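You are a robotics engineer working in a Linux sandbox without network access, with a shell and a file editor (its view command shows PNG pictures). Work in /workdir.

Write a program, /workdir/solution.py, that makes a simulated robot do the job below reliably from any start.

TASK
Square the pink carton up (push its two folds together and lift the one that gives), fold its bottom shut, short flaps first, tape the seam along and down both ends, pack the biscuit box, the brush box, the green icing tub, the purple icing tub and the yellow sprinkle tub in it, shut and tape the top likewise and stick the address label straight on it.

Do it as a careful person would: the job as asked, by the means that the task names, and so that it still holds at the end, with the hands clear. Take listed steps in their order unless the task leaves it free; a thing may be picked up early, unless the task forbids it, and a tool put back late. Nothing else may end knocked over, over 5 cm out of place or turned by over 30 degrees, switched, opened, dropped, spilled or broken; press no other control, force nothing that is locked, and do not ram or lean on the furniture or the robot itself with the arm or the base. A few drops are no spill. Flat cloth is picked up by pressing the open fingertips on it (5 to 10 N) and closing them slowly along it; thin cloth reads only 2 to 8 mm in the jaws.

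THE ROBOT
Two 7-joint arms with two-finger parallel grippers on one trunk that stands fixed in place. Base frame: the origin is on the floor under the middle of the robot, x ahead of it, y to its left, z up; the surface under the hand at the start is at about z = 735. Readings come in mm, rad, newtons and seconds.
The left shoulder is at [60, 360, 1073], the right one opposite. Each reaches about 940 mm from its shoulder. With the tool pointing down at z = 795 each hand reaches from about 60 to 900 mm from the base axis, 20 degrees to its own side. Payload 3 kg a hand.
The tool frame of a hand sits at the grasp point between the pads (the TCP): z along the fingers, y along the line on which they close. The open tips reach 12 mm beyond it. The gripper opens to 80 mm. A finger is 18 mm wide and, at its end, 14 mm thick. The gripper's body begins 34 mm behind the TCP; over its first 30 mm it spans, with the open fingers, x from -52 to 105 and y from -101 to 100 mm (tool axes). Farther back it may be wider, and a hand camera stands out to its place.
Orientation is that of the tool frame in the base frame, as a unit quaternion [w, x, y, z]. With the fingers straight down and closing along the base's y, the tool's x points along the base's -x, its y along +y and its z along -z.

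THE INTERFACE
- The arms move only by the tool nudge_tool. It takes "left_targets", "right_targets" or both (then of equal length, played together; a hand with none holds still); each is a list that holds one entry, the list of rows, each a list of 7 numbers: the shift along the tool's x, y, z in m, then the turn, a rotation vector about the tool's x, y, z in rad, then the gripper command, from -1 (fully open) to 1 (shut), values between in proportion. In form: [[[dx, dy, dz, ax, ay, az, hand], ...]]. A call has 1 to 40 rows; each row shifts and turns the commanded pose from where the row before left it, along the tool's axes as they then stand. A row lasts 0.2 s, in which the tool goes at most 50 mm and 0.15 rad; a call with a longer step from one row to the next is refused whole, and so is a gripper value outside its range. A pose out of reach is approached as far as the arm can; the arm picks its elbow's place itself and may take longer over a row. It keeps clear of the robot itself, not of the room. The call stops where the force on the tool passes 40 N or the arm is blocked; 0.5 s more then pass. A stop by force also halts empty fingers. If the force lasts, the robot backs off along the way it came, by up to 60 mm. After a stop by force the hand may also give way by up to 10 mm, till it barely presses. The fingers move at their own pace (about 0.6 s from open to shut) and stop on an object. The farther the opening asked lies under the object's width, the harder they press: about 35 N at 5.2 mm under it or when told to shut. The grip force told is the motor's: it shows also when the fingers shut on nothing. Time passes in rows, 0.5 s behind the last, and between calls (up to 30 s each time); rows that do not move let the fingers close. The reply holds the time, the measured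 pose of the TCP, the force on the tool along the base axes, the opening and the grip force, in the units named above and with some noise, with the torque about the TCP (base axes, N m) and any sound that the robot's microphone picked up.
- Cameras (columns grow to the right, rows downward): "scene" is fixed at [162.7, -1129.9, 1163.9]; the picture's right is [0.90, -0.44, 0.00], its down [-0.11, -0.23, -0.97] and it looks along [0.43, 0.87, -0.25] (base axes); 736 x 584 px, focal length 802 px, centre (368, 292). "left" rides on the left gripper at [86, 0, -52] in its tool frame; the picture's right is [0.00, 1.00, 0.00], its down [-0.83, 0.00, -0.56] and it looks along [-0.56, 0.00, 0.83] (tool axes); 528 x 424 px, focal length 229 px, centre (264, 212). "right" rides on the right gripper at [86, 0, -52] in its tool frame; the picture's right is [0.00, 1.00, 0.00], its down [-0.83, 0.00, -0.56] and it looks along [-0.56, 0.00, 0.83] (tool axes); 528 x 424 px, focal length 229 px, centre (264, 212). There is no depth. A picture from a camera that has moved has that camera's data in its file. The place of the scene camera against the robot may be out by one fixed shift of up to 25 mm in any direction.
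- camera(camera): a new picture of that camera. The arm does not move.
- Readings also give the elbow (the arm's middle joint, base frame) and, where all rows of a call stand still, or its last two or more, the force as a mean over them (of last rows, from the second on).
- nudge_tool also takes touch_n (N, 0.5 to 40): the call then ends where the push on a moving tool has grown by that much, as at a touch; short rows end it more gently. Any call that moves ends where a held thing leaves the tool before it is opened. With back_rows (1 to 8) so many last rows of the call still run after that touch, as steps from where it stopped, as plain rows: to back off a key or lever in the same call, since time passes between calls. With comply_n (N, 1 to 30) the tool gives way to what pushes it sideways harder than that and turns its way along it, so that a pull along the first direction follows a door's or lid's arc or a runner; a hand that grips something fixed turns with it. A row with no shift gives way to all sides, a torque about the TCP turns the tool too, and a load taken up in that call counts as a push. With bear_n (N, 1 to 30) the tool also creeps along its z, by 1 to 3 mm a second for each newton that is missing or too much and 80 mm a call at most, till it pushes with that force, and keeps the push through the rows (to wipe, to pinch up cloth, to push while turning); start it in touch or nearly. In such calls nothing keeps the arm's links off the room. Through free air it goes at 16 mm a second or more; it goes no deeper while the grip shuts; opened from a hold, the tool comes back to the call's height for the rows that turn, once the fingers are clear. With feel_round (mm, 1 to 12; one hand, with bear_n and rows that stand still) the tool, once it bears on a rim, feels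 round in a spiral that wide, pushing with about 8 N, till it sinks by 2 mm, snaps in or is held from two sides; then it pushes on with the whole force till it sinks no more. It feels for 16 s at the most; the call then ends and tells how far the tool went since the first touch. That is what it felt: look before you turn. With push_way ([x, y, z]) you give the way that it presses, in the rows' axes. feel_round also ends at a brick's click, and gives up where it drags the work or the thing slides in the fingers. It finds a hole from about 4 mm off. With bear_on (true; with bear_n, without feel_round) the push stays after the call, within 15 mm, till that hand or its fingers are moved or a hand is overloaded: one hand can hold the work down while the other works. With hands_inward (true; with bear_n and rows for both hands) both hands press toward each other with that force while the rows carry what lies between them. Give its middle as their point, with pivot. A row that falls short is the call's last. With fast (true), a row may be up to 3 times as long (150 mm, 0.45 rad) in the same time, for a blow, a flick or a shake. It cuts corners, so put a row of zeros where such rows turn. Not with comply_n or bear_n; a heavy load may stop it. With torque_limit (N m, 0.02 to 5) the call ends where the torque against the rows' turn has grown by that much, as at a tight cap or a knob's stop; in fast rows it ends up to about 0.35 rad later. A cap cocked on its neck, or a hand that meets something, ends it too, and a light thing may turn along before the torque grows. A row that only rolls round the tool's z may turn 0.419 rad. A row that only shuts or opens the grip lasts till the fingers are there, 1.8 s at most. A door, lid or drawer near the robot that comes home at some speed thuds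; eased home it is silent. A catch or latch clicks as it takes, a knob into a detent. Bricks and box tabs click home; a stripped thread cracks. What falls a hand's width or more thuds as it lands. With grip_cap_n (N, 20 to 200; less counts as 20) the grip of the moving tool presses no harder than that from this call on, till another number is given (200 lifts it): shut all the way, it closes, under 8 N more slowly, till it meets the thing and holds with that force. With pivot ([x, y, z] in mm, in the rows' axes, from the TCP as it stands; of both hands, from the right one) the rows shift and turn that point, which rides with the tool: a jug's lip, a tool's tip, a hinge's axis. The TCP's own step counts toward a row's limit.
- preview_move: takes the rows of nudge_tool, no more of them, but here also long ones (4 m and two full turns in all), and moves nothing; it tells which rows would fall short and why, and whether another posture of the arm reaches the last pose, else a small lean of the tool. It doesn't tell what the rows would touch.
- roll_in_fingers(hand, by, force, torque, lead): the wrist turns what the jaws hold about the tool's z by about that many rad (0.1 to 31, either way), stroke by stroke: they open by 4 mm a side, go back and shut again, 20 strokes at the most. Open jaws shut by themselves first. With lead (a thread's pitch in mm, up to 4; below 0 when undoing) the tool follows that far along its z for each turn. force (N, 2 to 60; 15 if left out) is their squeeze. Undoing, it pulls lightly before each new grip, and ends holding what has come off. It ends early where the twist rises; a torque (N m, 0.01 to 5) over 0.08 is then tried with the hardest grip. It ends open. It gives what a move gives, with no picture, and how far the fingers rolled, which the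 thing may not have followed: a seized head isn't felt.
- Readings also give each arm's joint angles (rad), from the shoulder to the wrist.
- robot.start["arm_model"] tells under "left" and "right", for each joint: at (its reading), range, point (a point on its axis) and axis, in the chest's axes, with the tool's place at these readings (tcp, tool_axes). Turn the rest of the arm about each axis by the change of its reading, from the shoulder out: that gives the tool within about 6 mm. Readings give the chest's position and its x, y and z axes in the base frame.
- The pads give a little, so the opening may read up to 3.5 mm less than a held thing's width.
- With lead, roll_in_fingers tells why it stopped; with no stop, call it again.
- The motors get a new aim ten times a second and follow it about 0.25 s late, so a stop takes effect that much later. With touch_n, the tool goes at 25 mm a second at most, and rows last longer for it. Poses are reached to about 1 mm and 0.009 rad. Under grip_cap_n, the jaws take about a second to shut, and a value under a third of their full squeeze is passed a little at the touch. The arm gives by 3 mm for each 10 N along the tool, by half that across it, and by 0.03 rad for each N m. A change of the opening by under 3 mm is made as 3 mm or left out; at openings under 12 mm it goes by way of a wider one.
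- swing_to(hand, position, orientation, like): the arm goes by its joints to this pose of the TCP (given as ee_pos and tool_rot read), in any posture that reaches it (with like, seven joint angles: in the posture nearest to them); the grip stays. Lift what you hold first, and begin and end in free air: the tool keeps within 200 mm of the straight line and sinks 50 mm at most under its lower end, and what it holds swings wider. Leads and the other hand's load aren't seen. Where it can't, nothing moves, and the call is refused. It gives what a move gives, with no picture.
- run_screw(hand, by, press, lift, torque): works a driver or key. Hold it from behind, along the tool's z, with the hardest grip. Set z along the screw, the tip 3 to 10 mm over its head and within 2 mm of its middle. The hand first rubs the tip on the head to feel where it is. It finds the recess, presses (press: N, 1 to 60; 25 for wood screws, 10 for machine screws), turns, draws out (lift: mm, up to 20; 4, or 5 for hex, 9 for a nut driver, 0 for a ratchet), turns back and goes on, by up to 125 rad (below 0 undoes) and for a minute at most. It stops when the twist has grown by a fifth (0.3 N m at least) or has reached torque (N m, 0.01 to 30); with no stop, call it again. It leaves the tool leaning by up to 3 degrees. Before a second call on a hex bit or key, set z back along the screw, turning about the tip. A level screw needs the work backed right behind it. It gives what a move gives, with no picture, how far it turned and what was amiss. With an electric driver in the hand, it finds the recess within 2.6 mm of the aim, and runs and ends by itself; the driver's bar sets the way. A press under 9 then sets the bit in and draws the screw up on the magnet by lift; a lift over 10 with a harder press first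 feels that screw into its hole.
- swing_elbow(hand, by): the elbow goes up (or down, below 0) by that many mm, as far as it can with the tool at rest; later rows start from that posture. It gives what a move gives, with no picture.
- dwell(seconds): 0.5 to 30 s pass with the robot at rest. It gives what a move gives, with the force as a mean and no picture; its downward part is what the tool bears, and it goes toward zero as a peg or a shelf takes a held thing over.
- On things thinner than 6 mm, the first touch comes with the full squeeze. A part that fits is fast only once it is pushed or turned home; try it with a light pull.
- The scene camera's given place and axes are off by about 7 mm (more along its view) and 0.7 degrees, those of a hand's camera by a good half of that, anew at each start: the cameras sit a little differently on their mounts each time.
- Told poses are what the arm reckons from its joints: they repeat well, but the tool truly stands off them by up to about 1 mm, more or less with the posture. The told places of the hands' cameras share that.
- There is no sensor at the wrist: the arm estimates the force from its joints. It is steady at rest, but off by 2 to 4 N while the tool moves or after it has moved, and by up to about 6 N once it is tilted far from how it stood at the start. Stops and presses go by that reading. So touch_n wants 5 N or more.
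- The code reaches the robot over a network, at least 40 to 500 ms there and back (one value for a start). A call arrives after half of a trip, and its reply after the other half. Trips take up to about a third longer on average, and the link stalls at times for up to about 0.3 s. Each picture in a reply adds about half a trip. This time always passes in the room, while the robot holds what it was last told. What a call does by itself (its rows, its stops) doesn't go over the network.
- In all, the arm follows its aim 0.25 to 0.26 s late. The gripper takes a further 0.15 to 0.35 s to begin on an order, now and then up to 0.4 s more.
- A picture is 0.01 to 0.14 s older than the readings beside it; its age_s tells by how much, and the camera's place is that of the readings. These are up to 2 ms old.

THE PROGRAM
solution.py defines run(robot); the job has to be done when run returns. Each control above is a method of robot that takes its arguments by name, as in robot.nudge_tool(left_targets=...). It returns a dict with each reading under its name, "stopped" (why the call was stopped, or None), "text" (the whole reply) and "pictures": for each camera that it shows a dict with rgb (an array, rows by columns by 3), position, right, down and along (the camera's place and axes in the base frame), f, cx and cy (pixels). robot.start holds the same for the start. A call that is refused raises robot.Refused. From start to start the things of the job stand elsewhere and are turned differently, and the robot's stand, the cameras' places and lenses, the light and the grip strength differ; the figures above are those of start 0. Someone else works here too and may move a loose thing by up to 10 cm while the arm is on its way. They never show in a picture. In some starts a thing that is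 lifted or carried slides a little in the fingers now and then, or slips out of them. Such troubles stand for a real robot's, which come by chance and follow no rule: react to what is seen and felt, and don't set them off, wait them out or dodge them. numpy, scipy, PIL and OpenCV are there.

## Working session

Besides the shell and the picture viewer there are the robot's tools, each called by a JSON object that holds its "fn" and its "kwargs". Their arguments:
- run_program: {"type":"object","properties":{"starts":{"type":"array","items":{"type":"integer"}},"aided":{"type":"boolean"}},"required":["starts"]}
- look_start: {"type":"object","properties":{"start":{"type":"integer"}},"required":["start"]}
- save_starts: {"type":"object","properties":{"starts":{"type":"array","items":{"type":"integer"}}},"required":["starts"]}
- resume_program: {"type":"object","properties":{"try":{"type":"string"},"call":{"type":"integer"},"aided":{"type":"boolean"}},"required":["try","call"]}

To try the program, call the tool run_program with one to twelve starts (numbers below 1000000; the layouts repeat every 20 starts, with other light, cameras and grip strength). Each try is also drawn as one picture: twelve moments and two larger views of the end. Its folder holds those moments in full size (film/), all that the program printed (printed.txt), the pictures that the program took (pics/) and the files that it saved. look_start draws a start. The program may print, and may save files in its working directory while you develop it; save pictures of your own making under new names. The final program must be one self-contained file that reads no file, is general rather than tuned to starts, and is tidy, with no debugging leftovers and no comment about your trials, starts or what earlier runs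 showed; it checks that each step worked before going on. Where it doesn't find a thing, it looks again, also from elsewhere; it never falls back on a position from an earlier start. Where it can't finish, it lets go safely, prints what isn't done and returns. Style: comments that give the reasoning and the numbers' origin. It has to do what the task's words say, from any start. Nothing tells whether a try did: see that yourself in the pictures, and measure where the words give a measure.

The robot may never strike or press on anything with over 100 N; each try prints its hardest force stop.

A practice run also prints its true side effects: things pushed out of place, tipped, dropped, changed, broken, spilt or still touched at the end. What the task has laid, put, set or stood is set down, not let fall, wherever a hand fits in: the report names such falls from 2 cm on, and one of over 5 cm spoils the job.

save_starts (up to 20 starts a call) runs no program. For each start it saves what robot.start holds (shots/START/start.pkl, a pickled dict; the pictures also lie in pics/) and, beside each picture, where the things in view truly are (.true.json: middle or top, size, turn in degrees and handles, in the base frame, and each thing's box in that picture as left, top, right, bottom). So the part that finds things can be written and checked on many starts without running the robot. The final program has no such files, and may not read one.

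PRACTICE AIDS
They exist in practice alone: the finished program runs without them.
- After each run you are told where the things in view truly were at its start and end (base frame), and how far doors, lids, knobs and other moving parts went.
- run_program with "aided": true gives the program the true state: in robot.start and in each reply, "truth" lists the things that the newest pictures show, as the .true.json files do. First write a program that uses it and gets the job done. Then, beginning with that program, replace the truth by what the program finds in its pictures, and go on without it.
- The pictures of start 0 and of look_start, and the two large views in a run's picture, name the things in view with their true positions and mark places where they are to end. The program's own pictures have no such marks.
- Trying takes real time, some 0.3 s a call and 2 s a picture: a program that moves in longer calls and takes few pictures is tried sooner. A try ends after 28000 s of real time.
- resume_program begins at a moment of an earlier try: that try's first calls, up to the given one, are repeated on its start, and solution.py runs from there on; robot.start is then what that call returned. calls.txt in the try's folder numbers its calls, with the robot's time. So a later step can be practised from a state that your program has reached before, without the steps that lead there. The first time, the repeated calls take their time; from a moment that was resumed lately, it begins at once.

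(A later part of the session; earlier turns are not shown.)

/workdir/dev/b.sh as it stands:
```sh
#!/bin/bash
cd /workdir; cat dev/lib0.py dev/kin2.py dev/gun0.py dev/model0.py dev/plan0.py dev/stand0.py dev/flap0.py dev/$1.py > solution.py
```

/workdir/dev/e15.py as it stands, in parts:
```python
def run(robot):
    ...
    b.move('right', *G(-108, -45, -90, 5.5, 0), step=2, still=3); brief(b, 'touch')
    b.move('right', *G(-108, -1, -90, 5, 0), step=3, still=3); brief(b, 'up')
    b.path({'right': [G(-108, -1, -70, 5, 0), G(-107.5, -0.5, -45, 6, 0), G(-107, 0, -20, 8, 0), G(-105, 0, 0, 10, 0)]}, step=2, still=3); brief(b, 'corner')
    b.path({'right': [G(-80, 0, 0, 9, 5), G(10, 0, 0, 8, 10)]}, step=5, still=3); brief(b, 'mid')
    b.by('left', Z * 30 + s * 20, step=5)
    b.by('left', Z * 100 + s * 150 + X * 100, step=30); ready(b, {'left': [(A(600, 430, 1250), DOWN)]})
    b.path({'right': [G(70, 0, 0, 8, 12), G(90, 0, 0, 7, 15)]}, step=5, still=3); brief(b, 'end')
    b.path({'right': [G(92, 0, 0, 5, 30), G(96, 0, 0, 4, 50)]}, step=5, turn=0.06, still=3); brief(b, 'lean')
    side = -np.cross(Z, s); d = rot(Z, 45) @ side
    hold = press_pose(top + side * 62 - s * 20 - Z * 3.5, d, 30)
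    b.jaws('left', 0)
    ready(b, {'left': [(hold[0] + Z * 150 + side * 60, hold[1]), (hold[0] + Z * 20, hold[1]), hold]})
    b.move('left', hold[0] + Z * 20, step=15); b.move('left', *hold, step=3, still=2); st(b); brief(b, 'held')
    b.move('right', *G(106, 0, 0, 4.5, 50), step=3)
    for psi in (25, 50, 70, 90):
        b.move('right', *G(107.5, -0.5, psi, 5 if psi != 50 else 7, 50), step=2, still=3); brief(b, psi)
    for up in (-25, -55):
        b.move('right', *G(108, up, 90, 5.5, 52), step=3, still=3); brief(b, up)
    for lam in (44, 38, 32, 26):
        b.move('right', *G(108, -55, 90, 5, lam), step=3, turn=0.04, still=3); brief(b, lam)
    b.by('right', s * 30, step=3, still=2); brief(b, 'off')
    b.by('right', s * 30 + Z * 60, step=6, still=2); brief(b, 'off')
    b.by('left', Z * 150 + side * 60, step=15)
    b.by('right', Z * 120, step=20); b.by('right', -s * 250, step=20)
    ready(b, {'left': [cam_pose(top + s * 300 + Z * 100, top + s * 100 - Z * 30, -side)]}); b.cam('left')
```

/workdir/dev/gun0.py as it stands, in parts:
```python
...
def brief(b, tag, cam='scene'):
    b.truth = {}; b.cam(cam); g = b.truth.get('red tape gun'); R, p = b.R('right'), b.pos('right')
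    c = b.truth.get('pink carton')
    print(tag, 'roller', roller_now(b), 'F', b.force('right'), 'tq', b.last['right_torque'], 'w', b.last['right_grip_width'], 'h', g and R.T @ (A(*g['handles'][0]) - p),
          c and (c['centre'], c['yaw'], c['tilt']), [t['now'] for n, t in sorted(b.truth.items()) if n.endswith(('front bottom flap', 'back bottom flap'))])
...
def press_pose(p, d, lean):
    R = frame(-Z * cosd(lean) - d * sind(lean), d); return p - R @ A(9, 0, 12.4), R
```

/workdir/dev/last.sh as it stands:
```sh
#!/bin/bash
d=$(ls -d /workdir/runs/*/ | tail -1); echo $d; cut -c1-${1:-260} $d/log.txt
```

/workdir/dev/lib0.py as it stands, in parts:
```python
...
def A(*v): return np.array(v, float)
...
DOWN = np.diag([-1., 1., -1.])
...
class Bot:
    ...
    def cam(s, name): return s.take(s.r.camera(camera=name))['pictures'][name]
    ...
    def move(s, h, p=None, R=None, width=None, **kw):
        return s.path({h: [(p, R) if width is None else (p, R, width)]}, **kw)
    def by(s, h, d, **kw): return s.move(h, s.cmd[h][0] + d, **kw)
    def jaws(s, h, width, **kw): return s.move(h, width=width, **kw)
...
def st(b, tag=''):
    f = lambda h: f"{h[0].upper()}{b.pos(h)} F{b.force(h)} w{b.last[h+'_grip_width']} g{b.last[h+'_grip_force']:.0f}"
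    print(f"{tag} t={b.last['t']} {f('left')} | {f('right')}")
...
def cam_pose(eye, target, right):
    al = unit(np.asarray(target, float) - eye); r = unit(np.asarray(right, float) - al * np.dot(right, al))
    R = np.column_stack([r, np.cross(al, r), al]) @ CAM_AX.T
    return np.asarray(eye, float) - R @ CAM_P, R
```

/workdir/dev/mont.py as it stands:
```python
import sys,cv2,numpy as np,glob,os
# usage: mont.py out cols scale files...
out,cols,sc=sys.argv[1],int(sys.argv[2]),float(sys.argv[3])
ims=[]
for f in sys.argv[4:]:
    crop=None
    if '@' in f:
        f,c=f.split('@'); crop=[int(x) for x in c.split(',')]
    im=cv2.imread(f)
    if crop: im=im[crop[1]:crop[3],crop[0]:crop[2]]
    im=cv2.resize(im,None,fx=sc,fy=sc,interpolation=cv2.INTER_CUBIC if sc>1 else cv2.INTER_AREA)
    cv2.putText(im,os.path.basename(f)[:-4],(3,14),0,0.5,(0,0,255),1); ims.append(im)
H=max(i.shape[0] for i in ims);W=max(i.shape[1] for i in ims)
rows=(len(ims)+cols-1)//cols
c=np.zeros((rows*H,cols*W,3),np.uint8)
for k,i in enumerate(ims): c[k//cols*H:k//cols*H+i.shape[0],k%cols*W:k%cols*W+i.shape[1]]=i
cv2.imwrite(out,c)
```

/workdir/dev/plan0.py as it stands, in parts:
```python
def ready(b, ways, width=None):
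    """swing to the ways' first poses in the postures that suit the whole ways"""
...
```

```bash
cd /workdir; dev/last.sh 250 ; tail -1 $(ls -d runs/*/ | tail -1)calls.txt; d=$(ls -d runs/*/ | tail -1); python3 dev/mont.py v/m.png 3 0.6 $(ls ${d}pics/*scene.png | tail -8 | awk 'NR==1||NR==6||NR==8') $(ls ${d}pics/*left.png | tail -1)
```

```text
/workdir/runs/031_start4/
box [453.9  -3.9 911.5] -104.0 90 bbf=87.1 bw=91.1 fbf=87.2 lbf=89.6 ltf=0.0 lw=88.9 rbf=104.4 rw=88.9
 t=199.1 L[476.2  82.6 928.1] F[-1.2 -0.2 21.3] w56.0 g0 | R[ 408.9 -176.  1062.8] F[ 2.   0.2 -3.3] w21.8 g24
box [456.   -3.2 911.5] -103.0 90 bbf=90.3 bw=91.6 fbf=90.3 ftf=0.7 lbf=90.0 ltf=0.0 lw=88.4 rbf=103.9
   >> heard: rip
touch roller [ 430.2 -118.9  868.3] F [-0.1 -5.4 -1.8] tq [-0.67, 0.36, 0.25] w 22.4 h [ 35.8  -0.6 -16.2] ([382.0, 16.0, 861.0], -103.0, 90) [90.3, 90.3]
up roller [ 429.9 -118.2  912.4] F [-0.3 -2.2 -4.1] tq [-0.48, 0.26, 0.01] w 22.4 h [ 35.8  -0.8 -16.4] ([382.0, 17.0, 861.0], -103.0, 90) [90.3, 90.3]
   >> heard: rip
corner roller [ 432.4 -109.9  925.2] F [ 1.2 -4.1 -0.4] tq [-0.33, 0.33, 0.32] w 22.1 h [ 36.   -1.2 -16.5] ([382.0, 16.0, 861.0], -103.0, 90) [90.3, 90.3]
   >> heard: rip, rip, rip, rip
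mid roller [458.5   9.2 927.1] F [-0.5 -4.   4.1] tq [0.19, 0.17, 0.56] w 21.8 h [ 36.1  -0.3 -16.2] ([382.0, 17.0, 861.0], -103.0, 90) [90.7, 90.5]
ready left -0.00 [-0.11, -0.04, -0.02, 1.66, -0.0, 1.52, -0.13]
   >> heard: rip, rip, rip
end roller [476.5  85.1 927.3] F [ 0.3 -1.9  7.2] tq [-0.1, 0.13, 0.37] w 22.1 h [ 36.2  -0.4 -16. ] ([382.0, 17.0, 861.0], -103.0, 90) [90.6, 90.5]
   >> heard: rip
lean roller [478.5  90.2 924.6] F [ 0.1 -1.8  2. ] tq [-0.12, 0.24, 0.46] w 22.4 h [ 36.7  -1.8 -16.4] ([382.0, 17.0, 861.0], -103.0, 90) [90.5, 90.5]
ready left 0.36 [0.37, 0.49, 0.23, 1.4, 0.37, 1.5, -2.07]
 t=251.1 L[511.  -36.7 929.5] F[-0.7 -2.   3.2] w0.0 g17 | R[ 507.4  218.2 1070.3] F[0.  0.  2.2] w22.4 g24
held roller [477.7  89.8 925.2] F [0.  0.  2.2] tq [-0.21, 0.29, 0.22] w 22.4 h [ 37.8  -1.3 -15.8] ([382.0, 17.0, 861.0], -103.0, 90) [90.5, 90.4]
25 roller [482.8 110.1 920.1] F [ 1.1  1.5 -0.4] tq [0.38, 0.22, 0.28] w 22.1 h [ 36.7  -0.5 -15.9] ([382.0, 16.0, 861.0], -103.0, 90) [90.5, 90.4]
50 roller [483.8 111.5 917.9] F [ 1.2  0.5 -1.8] tq [0.66, 0.25, 0.29] w 22.1 h [ 37.2  -0.2 -16.1] ([382.0, 16.0, 861.0], -103.0, 90) [90.4, 90.4]
70 roller [484.1 111.8 917.6] F [ 0.2  1.4 -3.4] tq [0.41, 0.1, 0.2] w 22.1 h [ 36.9   0.2 -15.2] ([382.0, 16.0, 861.0], -103.0, 90) [90.4, 90.4]
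90 roller [484.  112.1 916. ] F [ 2.2  2.8 -2.6] tq [0.6, 0.16, 0.08] w 22.1 h [ 37.   -0.2 -15.4] ([382.0, 16.0, 861.0], -103.0, 90) [90.4, 90.4]
-25 roller [482.9 112.2 890.2] F [ 1.5 -0.5 -4. ] tq [0.61, -0.04, 0.47] w 22.1 h [ 36.8  -0.3 -15.6] ([382.0, 16.0, 861.0], -103.0, 90) [90.4, 90.3]
-55 roller [483.  112.4 860.1] F [ 0.2  1.  -2.6] tq [0.69, 0.14, 0.4] w 22.1 h [ 36.4   0.  -15.8] ([382.0, 16.0, 861.0], -103.0, 90) [90.3, 90.3]
44 roller [483.7 111.2 860.8] F [ 1.   0.2 -3.9] tq [0.71, -0.03, 0.1] w 22.1 h [ 36.3  -0.1 -15.3] ([381.0, 15.0, 861.0], -102.0, 90) [90.3, 90.3]
   >> heard: snap
38 roller [483.3 110.9 860.7] F [ 2.   0.6 -4.2] tq [0.67, -0.18, 0.25] w 22.1 h [ 36.5   0.3 -15.2] ([380.0, 13.0, 861.0], -102.0, 90) [90.3, 90.3]
32 roller [481.1 115.6 863.2] F [ 2.7 17.4  1.2] tq [0.51, 0.11, 0.24] w 22.1 h [ 37.    0.  -15.8] ([379.0, 9.0, 861.0], -102.0, 90) [90.3, 90.3]
26 roller [479.3 124.6 867.8] F [ 1.7 32.4  8.2] tq [0.78, 0.05, 0.39] w 22.1 h [ 36.7   0.9 -16.4] ([377.0, 4.0, 861.0], -102.0, 90) [90.3, 90.3]
off roller [489.2 136.  860.2] F [ 0.9 -1.3 -3.2] tq [0.36, 0.09, 0.18] w 22.1 h [ 36.5   0.5 -15.6] ([381.0, 13.0, 861.0], -102.0, 90) [90.3, 90.3]
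off roller [496.  166.3 919.7] F [-0.2 -1.7 -5.4] tq [0.27, -0.18, 0.3] w 22.1 h [ 37.3  -0.1 -15.8] ([381.0, 13.0, 861.0], -102.0, 90) [90.2, 90.3]
   >> right hand out of reach, approached as far as the arm can: row 1 (row 1: the arm would meet the other arm; short by 16.0 mm and 0.0 rad)
   >> heard: rip
ready left 0.19 [-0.1, 0.5, -0.09, 2.17, 1.23, 1.81, 0.42]
140 300.6 s camera
```

View /workdir/v/m.png

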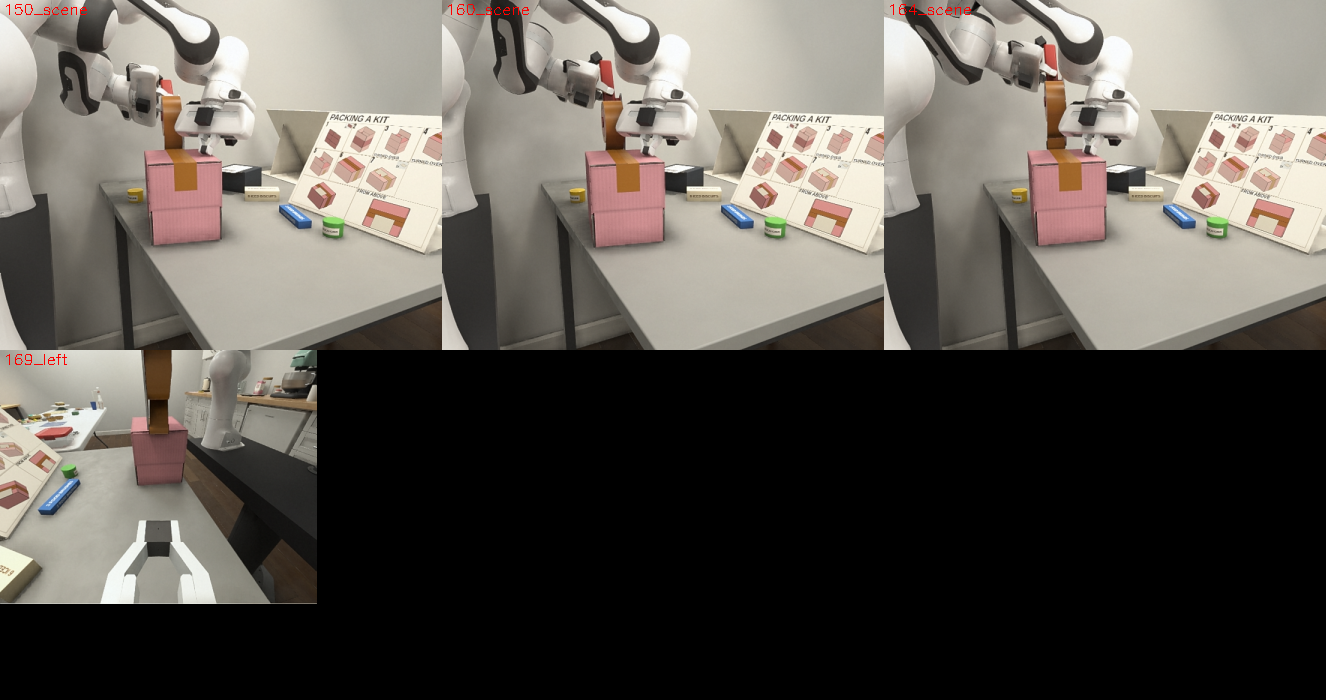

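```bash
cd /workdir; d=runs/031_start4/; python3 dev/mont.py v/m.png 2 3 ${d}pics/169_left.png@190,60,340,240 ${d}film/$(ls ${d}film | tail -1)@200,150,560,480
```

```text
(no output)
```

View /workdir/v/m.png

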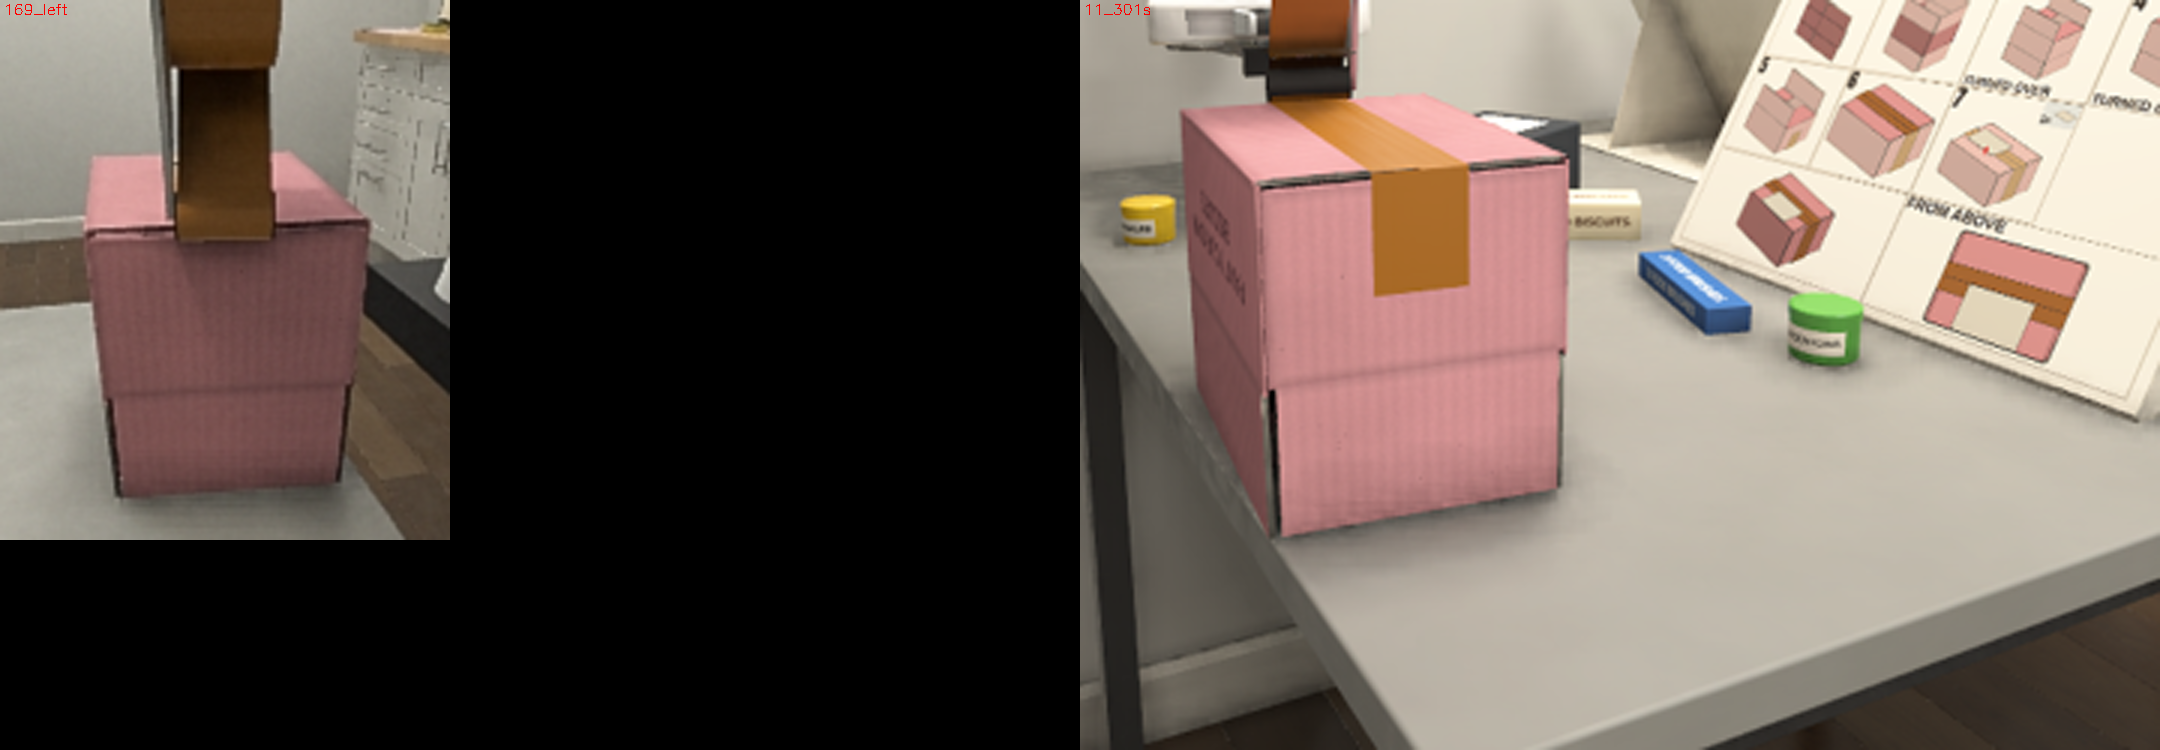

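```bash
cd /workdir; python3 - <<'EOF'
s=open('dev/e15.py').read()
i=s.index("    side = -np.cross")
s=s[:i]+'''    side = -np.cross(Z, s)
    hold = press_pose(top + side * 62 - s * 10 - Z * 9, side, 30)
    b.jaws('left', 80)
    park = (hold[0] + Z * 170 + side * 90, hold[1])
    ready(b, {'left': [park, (hold[0] + Z * 25, hold[1]), hold]})
    b.move('left', hold[0] + Z * 25, step=15); b.move('left', *hold, step=3, still=2); st(b); brief(b, 'held')
    b.move('right', *G(106, 0, 0, 5, 50), step=3)
    for psi in (25, 50, 70, 90):
        b.move('right', *G(107, -1, psi, {25: 6, 50: 10}.get(psi, 8), 50), step=2, still=3); brief(b, psi)
    for up in (-25, -55):
        b.move('right', *G(108, up, 90, 8.5, 52), step=3, still=3); brief(b, up)
    for lam in (46, 42, 38, 34):
        b.move('right', *G(108, -55, 90, 6, lam), step=3, turn=0.04, still=3); brief(b, lam)
    b.by('right', s * 40, step=3, still=2); brief(b, 'off')
    b.move('left', *park, step=15); ready(b, {'left': [(A(600, 430, 1250), DOWN)]})
    b.by('right', Z * 150, step=20); b.by('right', -s * 400, step=20)
    ready(b, {'left': [cam_pose(top + s * 300 + Z * 100, top + s * 100 - Z * 30, -side)]}); b.cam('left')
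'''
open('dev/e15.py','w').write(s)
EOF
dev/b.sh e15
```

```text
(no output)
```

{"fn": "resume_program", "kwargs": {"try": "runs/028_start4", "call": 85, "aided": true}}

```text
start 4: the program crashed; ended at 242 s after 21 calls; force stops 0; side effects: parcel gun is still touched; picture: runs/032_start4/film.png
truly, at the start (base frame, mm): pink carton middle [505.0, 48.0, 737.0], turned -88.0 degrees; biscuit box middle [765.0, 119.0, 752.0], turned -30.0 degrees; pink carton inside top [460.0, 46.0, 813.0], turned -88.0 degrees; brush box middle [735.0, -85.0, 745.0], turned -105.0 degrees; green icing tub middle [747.0, -213.0, 753.0], turned -69.0 degrees; purple icing tub middle [537.0, 416.0, 753.0], turned -84.0 degrees; yellow sprinkle tub middle [409.0, 281.0, 753.0], turned -60.0 degrees; address label middle [744.0, 262.0, 810.0], turned -62.0 degrees; pink carton back top flap middle [600.0, -98.0, 746.0], turned to 0.0 degrees (shut 90.0, open 0.0); pink carton right top flap middle [597.0, -128.0, 739.0], turned to -0.0 degrees (shut 90.0, open 0.0); pink carton back wall middle [511.0, -102.0, 746.0], turned to 178.0 degrees (shut 90.0, open 0.0); pink carton right wall middle [513.0, -132.0, 739.0], turned to 2.0 degrees (shut 90.0, open 0.0); pink carton back bottom flap middle [423.0, -106.0, 746.0], turned to 0.0 degrees (shut 90.0, open 0.0); pink carton right bottom flap middle [428.0, -136.0, 739.0], turned to -0.0 degrees (shut 90.0, open 0.0); pink carton front top flap middle [594.0, 52.0, 737.0], turned to 0.0 degrees (shut 90.0, open 0.0); red tape gun middle [541.0, -348.0, 764.0], turned 9.0 degrees
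truly, at the end (base frame, mm): pink carton middle [382.0, 17.0, 861.0], turned -103.0 degrees; biscuit box middle [765.0, 119.0, 752.0], turned -30.0 degrees; pink carton inside top [457.0, 0.0, 906.0], turned -103.0 degrees; brush box middle [735.0, -85.0, 745.0], turned -105.0 degrees; green icing tub middle [747.0, -213.0, 753.0], turned -69.0 degrees; yellow sprinkle tub middle [409.0, 281.0, 753.0], turned -60.0 degrees; address label middle [744.0, 262.0, 810.0], turned -62.0 degrees; red tape gun middle [497.0, 167.0, 1052.0], turned -102.0 degrees; pink carton left bottom flap middle [471.0, 65.0, 907.0], turned to 91.2 degrees (shut 90.0, open 0.0); pink carton left wall middle [480.0, 102.0, 861.0], turned to 88.3 degrees (shut 90.0, open 0.0); pink carton front bottom flap middle [419.0, 8.0, 912.0], turned to 90.4 degrees (shut 90.0, open 0.0); pink carton back bottom flap middle [494.0, -13.0, 912.0], turned to 90.4 degrees (shut 90.0, open 0.0); pink carton left top flap middle [480.0, 102.0, 776.0], turned to 0.0 degrees (shut 90.0, open 0.0); pink carton back wall middle [531.0, -22.0, 861.0], turned to 91.7 degrees (shut 90.0, open 0.0); pink carton right bottom flap middle [442.0, -71.0, 899.0], turned to 103.8 degrees (shut 90.0, open 0.0); pink carton front top flap middle [383.0, 16.0, 773.0], turned to 0.8 degrees (shut 90.0, open 0.0)
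truly, parts that move: pink carton back top flap turns from 90 (shut) to 0 (open) degrees: 0 at the start, 0 to 0 on the way, 0 at the end; pink carton right top flap turns from 90 (shut) to 0 (open) degrees: -0 at the start, -0 to -0 on the way, -0 at the end; pink carton back wall turns from 90 (shut) to 0 (open) degrees: 178 at the start, 91.1 to 178 on the way, 91.7 at the end; pink carton right wall turns from 90 (shut) to 0 (open) degrees: 2 at the start, 2 to 88.9 on the way, 88.3 at the end; pink carton back bottom flap turns from 90 (shut) to 0 (open) degrees: 0 at the start, 0 to 90.6 on the way, 90.4 at the end; pink carton right bottom flap turns from 90 (shut) to 0 (open) degrees: -0 at the start, -0 to 104.4 on the way, 103.8 at the end; pink carton front top flap turns from 90 (shut) to 0 (open) degrees: 0 at the start, 0 to 0.8 on the way, 0.8 at the end; pink carton left bottom flap turns from 90 (shut) to 0 (open) degrees: 89.6 at the start, 89.6 to 92.7 on the way, 91.2 at the end
Traceback (most recent call last):
  File "solution.py", line 379, in run
    ready(b, {'left': [park, (hold[0] + Z * 25, hold[1]), hold]})
    ~~~~~^^^^^^^^^^^^^^^^^^^^^^^^^^^^^^^^^^^^^^^^^^^^^^^^^^^^^^^^
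  File "solution.py", line 251, in ready
    else: raise RuntimeError('no swing')
          ^^^^^^^^^^^^^^^^^^^^^^^^^^^^^^
RuntimeError: no swing
```

```bash
cd /workdir; dev/last.sh 200 | tail -n +15; tail -1 $(ls -d runs/*/ | tail -1)calls.txt; d=$(ls -d runs/*/ | tail -1); python3 dev/mont.py v/m.png 2 0.9 $(ls ${d}pics/*scene.png | tail -6 | head -1) $(ls ${d}pics/*left.png | tail -1)
```

```text
   >> heard: rip
lean roller [478.9  90.2 925.2] F [ 0.3 -1.5  3.3] tq [-0.15, 0.38, 0.37] w 22.4 h [ 37.1  -1.7 -16.3] ([382.0, 17.0, 861.0], -103.0, 90) [90.4, 90.4]
106 242.1 s nudge_toolls: cannot access 'runs/032_start4/pics/*left.png': No such file or directory
```

View /workdir/v/m.png

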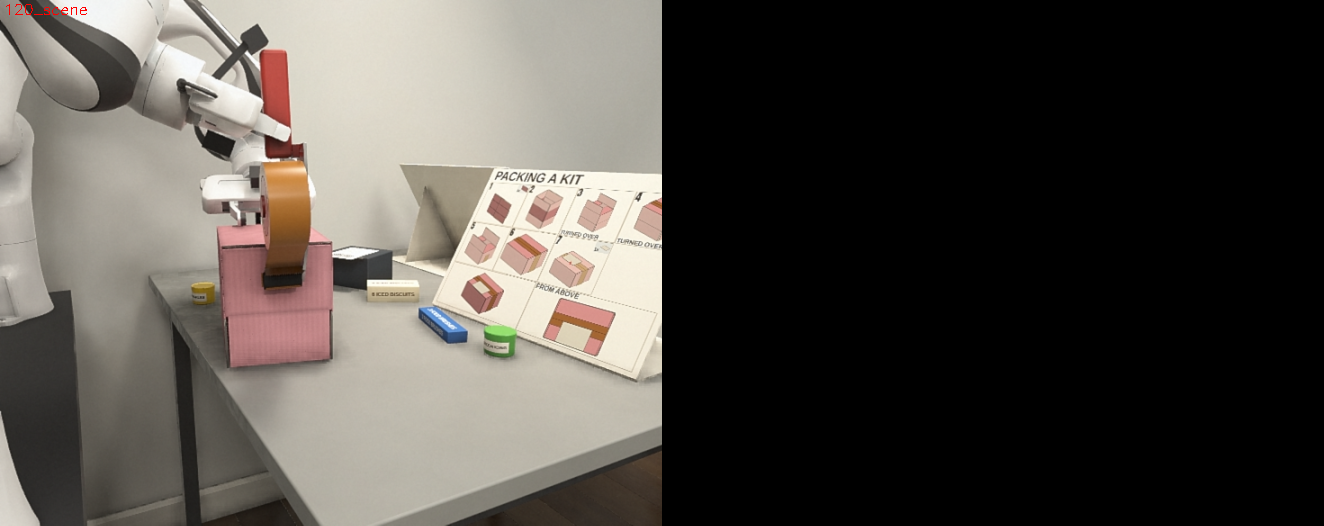

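```bash
cd /workdir; ls; ls dev; wc -l dev/*.py; ls runs | tail -5
```

```text
dev
pics
runs
shots
solution.py
start0
v
b.sh
e1.py
e10.py
e11.py
e12.py
e13.py
e14.py
e15.py
e2.py
e3.py
e4.py
e5.py
e6.py
e7.py
e8.py
e9.py
flap0.py
gun0.py
kin.py
kin2.py
last.sh
lib0.py
maps.py
model0.py
mont.py
off.py
pic.sh
plan0.py
rect.py
scan1.py
stand0.py
truths.py
   17 dev/e1.py
    7 dev/e10.py
   31 dev/e11.py
   16 dev/e12.py
    5 dev/e13.py
   16 dev/e14.py
   32 dev/e15.py
    8 dev/e2.py
   21 dev/e3.py
   34 dev/e4.py
   11 dev/e5.py
   40 dev/e6.py
   22 dev/e7.py
   27 dev/e8.py
   37 dev/e9.py
   60 dev/flap0.py
   44 dev/gun0.py
   27 dev/kin.py
   95 dev/kin2.py
   98 dev/lib0.py
   28 dev/maps.py
    1 dev/model0.py
   17 dev/mont.py
   16 dev/off.py
   25 dev/plan0.py
   19 dev/rect.py
    6 dev/scan1.py
   36 dev/stand0.py
   12 dev/truths.py
  808 total
028_start4
029_start4
030_start4
031_start4
032_start4
```

```bash
cd /workdir; cat dev/lib0.py dev/kin2.py
```

```text
import numpy as np, cv2, time, json
from scipy.spatial.transform import Rotation as Rot

def A(*v): return np.array(v, float)
def unit(v):
    v = np.asarray(v, float); return v / np.linalg.norm(v)
def rot(axis, deg): return Rot.from_rotvec(unit(axis) * np.radians(deg)).as_matrix()
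X, Y, Z = np.eye(3)
DOWN = np.diag([-1., 1., -1.])
def frame(z, x):
    z = unit(z); x = unit(np.asarray(x, float) - z * np.dot(x, z))
    return np.column_stack([x, np.cross(z, x), z])
def quat(R):
    x, y, z, w = Rot.from_matrix(R).as_quat(); return [float(w), float(x), float(y), float(z)]
def unquat(q): return Rot.from_quat([q[1], q[2], q[3], q[0]]).as_matrix()
def sind(a): return np.sin(np.radians(a))
def cosd(a): return np.cos(np.radians(a))
np.set_printoptions(precision=1, suppress=True, linewidth=200)
HANDS = ('left', 'right')
_LOG = open('log.txt', 'w')
def print(*a):
    _LOG.write(' '.join(str(x) for x in a) + '\n'); _LOG.flush()
def interp(p0, R0, p1, R1, n):
    rv = Rot.from_matrix(R0.T @ R1).as_rotvec()
    return [(p0 + (p1 - p0) * k / n, R0 @ Rot.from_rotvec(rv * k / n).as_matrix()) for k in range(1, n + 1)]

class Bot:
    def __init__(s, robot):
        s.r = robot; s.last = {}; s.truth = {}
        s.take(robot.start)
        s.grip = {h: 1.0 if s.last[h + '_grip_force'] > 5 else float(np.clip(1 - s.last[h + '_grip_width'] / 40, -1, 1)) for h in HANDS}
        s.cmd = {h: (s.pos(h), s.R(h)) for h in HANDS}
    def take(s, rep):
        s.last = {**s.last, **rep}
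        with open('joints.jsonl', 'a') as f: f.write(json.dumps({k: np.asarray(v).tolist() for k, v in rep.items() if k == 't' or k.endswith(('angles', 'ee_pos', 'tool_rot', 'elbow'))}) + '\n')
        for t in rep.get('truth', []) or []:
            s.truth[t['name']] = t
        for l in rep['text'].split('\n'):
            if not any(l.startswith(k) for k in ('t:', 'left_', 'right_', 'chest', 'left joints', 'right joints', 'taken', 'hardest press', 'stops so far')): print('   >>', l[:300])
        return rep
    def pos(s, h): return np.array(s.last[h + '_ee_pos'], float)
    def R(s, h): return unquat(s.last[h + '_tool_rot'])
    def force(s, h): return np.array(s.last[h + '_contact_force'], float)
    def cam(s, name): return s.take(s.r.camera(camera=name))['pictures'][name]
    def sync(s, h): s.cmd[h] = (s.pos(h), s.R(h))
    def path(s, paths, step=40, turn=0.13, still=0, **kw):
        """paths: hand -> list of (p,R[,width]); equal lengths"""
        out = {h: [] for h in paths}; cur = dict(s.cmd); grip = dict(s.grip)
        for k in range(len(next(iter(paths.values())))):
            n = 1; to = {}
            for h, w in paths.items():
                p = cur[h][0] if w[k][0] is None else np.asarray(w[k][0], float)
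                R = cur[h][1] if w[k][1] is None else w[k][1]
                to[h] = (p, R)
                n = max(n, int(np.ceil(np.linalg.norm(p - cur[h][0]) / step - 1e-6)), int(np.ceil(Rot.from_matrix(cur[h][1].T @ R).magnitude() / turn - 1e-6)))
            for h, w in paths.items():
                if len(w[k]) > 2: grip[h] = 1 - w[k][2] / 40
                out[h] += [(*q, grip[h]) for q in interp(*cur[h], *to[h], n)]; cur[h] = to[h]
        for h in paths: out[h] += [out[h][-1]] * still
        for i in range(0, len(out[h]), 40):
            args = {}
            for h in paths:
                p, R = s.cmd[h]; rows = []
                for q, Q, g in out[h][i:i + 40]:
                    rows.append([float(x) for x in (*(R.T @ (q - p) / 1000), *Rot.from_matrix(R.T @ Q).as_rotvec(), g)]); p, R = q, Q
                args[h + '_targets'] = [rows]; s.cmd[h] = (p, R); s.grip[h] = g
            rep = s.take(s.r.nudge_tool(**args, **kw))
            if rep['stopped'] or 'short' in rep['text'] or 'bear_n' in kw or 'comply_n' in kw:
                for h in paths: s.sync(h)
            if rep['stopped']: break
        return rep
    def move(s, h, p=None, R=None, width=None, **kw):
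        return s.path({h: [(p, R) if width is None else (p, R, width)]}, **kw)
    def by(s, h, d, **kw): return s.move(h, s.cmd[h][0] + d, **kw)
    def jaws(s, h, width, **kw): return s.move(h, width=width, **kw)
    def swing(s, h, p, R, like=None):
        kw = {} if like is None else {'like': [float(x) for x in like]}
        rep = s.take(s.r.swing_to(hand=h, position=[float(x) for x in p], orientation=quat(R), **kw))
        s.sync(h); return rep
    def dwell(s, t): return s.take(s.r.dwell(seconds=t))

def st(b, tag=''):
    f = lambda h: f"{h[0].upper()}{b.pos(h)} F{b.force(h)} w{b.last[h+'_grip_width']} g{b.last[h+'_grip_force']:.0f}"
    print(f"{tag} t={b.last['t']} {f('left')} | {f('right')}")
SEEN = {}
def angles(b, *cams):
    b.truth = {}
    for c in cams or ('scene',): b.cam(c)
    SEEN.update(b.truth)
    print('   ', ' '.join(f"{''.join(w[0] for w in n.split()[2:])}={t['now']:.1f}" for n, t in sorted(b.truth.items()) if 'now' in t and n.startswith('pink')),
          [(t['centre'], t['yaw'], t['tilt']) for n, t in b.truth.items() if n == 'pink carton'])
def joints(b, h): print(h, np.round(b.last[h + '_joint angles'], 2).tolist(), b.last[h + '_elbow'])
CAM_P = A(86, 0, -52)
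CAM_AX = np.column_stack([A(0, 1, 0), unit([-0.8265, 0, -0.563]), unit([-0.563, 0, 0.8265])])
def cam_pose(eye, target, right):
    al = unit(np.asarray(target, float) - eye); r = unit(np.asarray(right, float) - al * np.dot(right, al))
    R = np.column_stack([r, np.cross(al, r), al]) @ CAM_AX.T
    return np.asarray(eye, float) - R @ CAM_P, R
class Arm:
    """Kinematics of one arm from robot.start['arm_model'], for many postures at once."""
    # Balls (x, y, z, radius; tool frame) that wrap the gripper's body, its camera and the wrist.
    HAND = np.array([[0, y, -66, 33] for y in (-72, -36, 0, 36, 72)] + [[0, y, -110, 28] for y in (-62, 62)] +
                    [[86, 0, -52, 20], [55, 0, -78, 12], [-36, 0, -66, 18],
                     [0, 0, -115, 44], [0, 0, -160, 46], [0, 0, -207, 52], [0, 0, -240, 46]], float)
    RADII = np.r_[65, 70, 60, 58, 36, 50, 55, HAND[:, 3]]
    def __init__(s, model, chest, side):
        s.side = side
        s.q0 = np.array(model['at']); s.lim = np.array(model['range'])
        s.pt = np.array(model['point']) + chest; s.ax = np.array([unit(a) for a in model['axis']])
        s.tcp = np.array(model['tcp']) + chest; s.R0 = np.array(model['tool_axes']).T
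        s.K = np.array([np.cross(np.eye(3), a) for a in s.ax]); s.K2 = s.K @ s.K
    def fk(s, q):
        d = (q - s.q0)[:, :, None, None]
        Rs = np.eye(3) + np.sin(d) * s.K + (1 - np.cos(d)) * s.K2
        n = len(q); R = np.tile(np.eye(3), (n, 1, 1)); t = np.zeros((n, 3))
        pts = np.empty((n, 7, 3)); axs = np.empty((n, 7, 3))
        for i in range(7):
            pts[:, i] = R @ s.pt[i] + t; axs[:, i] = R @ s.ax[i]
            R = R @ Rs[:, i]; t = pts[:, i] - R @ s.pt[i]
        return R @ s.tcp + t, R @ s.R0, pts, axs
    def balls(s, q):
        P, Q, pts, axs = s.fk(q.reshape(-1, 7))
        elbow, wrist, beam = pts[:, 3], pts[:, 4], -s.side * 80 * axs[:, 5]
        start = wrist - 384 * np.sign(np.sum(axs[:, 4] * (wrist - elbow), 1, keepdims=True)) * axs[:, 4]
        at = lambda k: start + k * (wrist - start)
        links = np.stack([(pts[:, 1] + 2 * pts[:, 2]) / 3, elbow, at(0.2), at(0.45), at(0.72) + beam, wrist + beam, wrist], 1)
        hand = P[:, None] + s.HAND[:, :3] @ Q.transpose(0, 2, 1)
        return np.concatenate([links, hand], 1).reshape(*q.shape[:-1], -1, 3)
    def ik(s, p, R, q, iters=3):
        for k in range(iters + 1):
            P, Q, pts, axs = s.fk(q)
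            e = np.hstack([(p - P) / 300, Rot.from_matrix(R @ Q.transpose(0, 2, 1)).as_rotvec()])
            err = np.abs(e).max(1)
            if k == iters or err.max() < 2e-3: break
            Jt = np.concatenate([np.cross(axs, P[:, None] - pts) / 300, axs], 2)
            dq = (Jt @ np.linalg.solve(Jt.transpose(0, 2, 1) @ Jt + 1e-3 * np.eye(6), e[..., None]))[..., 0]
            q = np.clip(q + dq * np.minimum(1, 0.4 / (np.abs(dq).max(1, keepdims=True) + 1e-9)), s.lim[:, 0], s.lim[:, 1])
        return q, err
    def postures(s, p, R, now, n=90):
        rng = np.random.default_rng(0)
        q = rng.uniform([-1.0, -0.6, -1.0, 1.2, -2.3, -0.3, -3.4], [1.4, 1.0, 1.0, 2.8, 2.3, 2.8, 1.9], (n, 7))
        q[0] = now; q[1:20] = now + rng.normal(0, 0.3, (19, 7))
        q, err = s.ik(p, R, np.clip(q, *s.lim.T), 40)
        keep = []
        for x in q[err < 3e-3]:
            if all(np.abs(x - y).max() > 0.12 for y in keep): keep.append(x)
        return np.array(keep).reshape(-1, 7)
    def margin(s, q): return np.minimum(q - s.lim[:, 0], s.lim[:, 1] - q).min(-1)
    def follow(s, q, poses):
        """Postures along a path, as the robot's least-motion solver takes them."""
        Q, E = [], []
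        for p, R in poses:
            q, err = s.ik(p, R, q); Q.append(q); E.append(err)
        return np.array(Q), np.array(E)
def dense(ways, step=40, turn=0.15):
    """ways: hand -> poses, equal lengths; the same with poses in between"""
    out = {h: [w[0][:2]] for h, w in ways.items()}
    for k in range(1, len(next(iter(ways.values())))):
        n = max(int(np.ceil(max(np.linalg.norm(w[k][0] - w[k - 1][0]) / step, Rot.from_matrix(w[k - 1][1].T @ w[k][1]).magnitude() / turn, 1))) for w in ways.values())
        for h, w in ways.items(): out[h] += interp(*w[k - 1][:2], *w[k][:2], n)
    return out
def gap(a, b):
    """least gap between two arms' balls (..., n, 3); the hands themselves are placed on purpose and left out"""
    d = np.linalg.norm(a[..., :, None, :] - b[..., None, :, :], axis=-1) - Arm.RADII[:, None] - Arm.RADII
    d[..., 7:17, 7:17] = 1e3
    return d.min((-1, -2))
def room(arm, balls):
    """least gap of the arm's balls to the wall, the table, and the robot's trunk"""
    r = Arm.RADII
    g = np.minimum(535 - balls[..., 1] - r, np.hypot(balls[..., 0] + 20, balls[..., 1]) - 150 - r)
    g[..., :7] = np.minimum(g[..., :7], balls[..., :7, 2] - r[:7] - 830)
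    return g.min(-1)
def plan(arms, now, ways):
    """postures at the start of the ways that suit their whole length: list of (score, {hand: q})"""
    P = dense(ways); cand = {}
    for h in HANDS:
        k = arms[h]
        if h not in ways:
            cand[h] = (now[h][None], np.ones(1), np.zeros(1), k.balls(now[h][None])[None]); continue
        q = k.postures(*P[h][0], now[h])
        if not len(q): return []
        Q, E = k.follow(q, P[h]); B = k.balls(Q)
        sc = np.minimum(k.margin(Q).min(0) - 10 * np.maximum(E.max(0) - 0.01, 0), room(k, B).min(0) / 100)
        sc = np.minimum(sc, (B[:, :, 1, 2].min(0) - 1050) / 300)
        # a smooth path, a short swing and an upright elbow are liked
        cost = 0.02 * np.linalg.norm(q - now[h], axis=1) + 0.1 * np.abs(np.diff(Q, axis=0, append=Q[-1:])).max((0, 2)) + 0.03 * np.abs(Q[:, :, [0, 2]]).mean((0, 2))
        top = np.argsort(cost - np.minimum(sc, 0.35))[:12]
        cand[h] = (q[top], sc[top], cost[top], B[::3, top])
    (ql, sl, cl, Bl), (qr, sr, cr, Br) = cand['left'], cand['right']
    sc = np.minimum(np.minimum(sl[:, None], sr), gap(Bl[:, :, None], Br[:, None]).min(0) / 100)
    tot = np.minimum(sc, 0.3) + 0.3 * (np.minimum(sl, 0.35)[:, None] + np.minimum(sr, 0.35)) - cl[:, None] - cr
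    order = np.dstack(np.unravel_index(np.argsort(-tot, axis=None), tot.shape))[0]
    return [(sc[i, j], {'left': ql[i], 'right': qr[j]}) for i, j in order]
```

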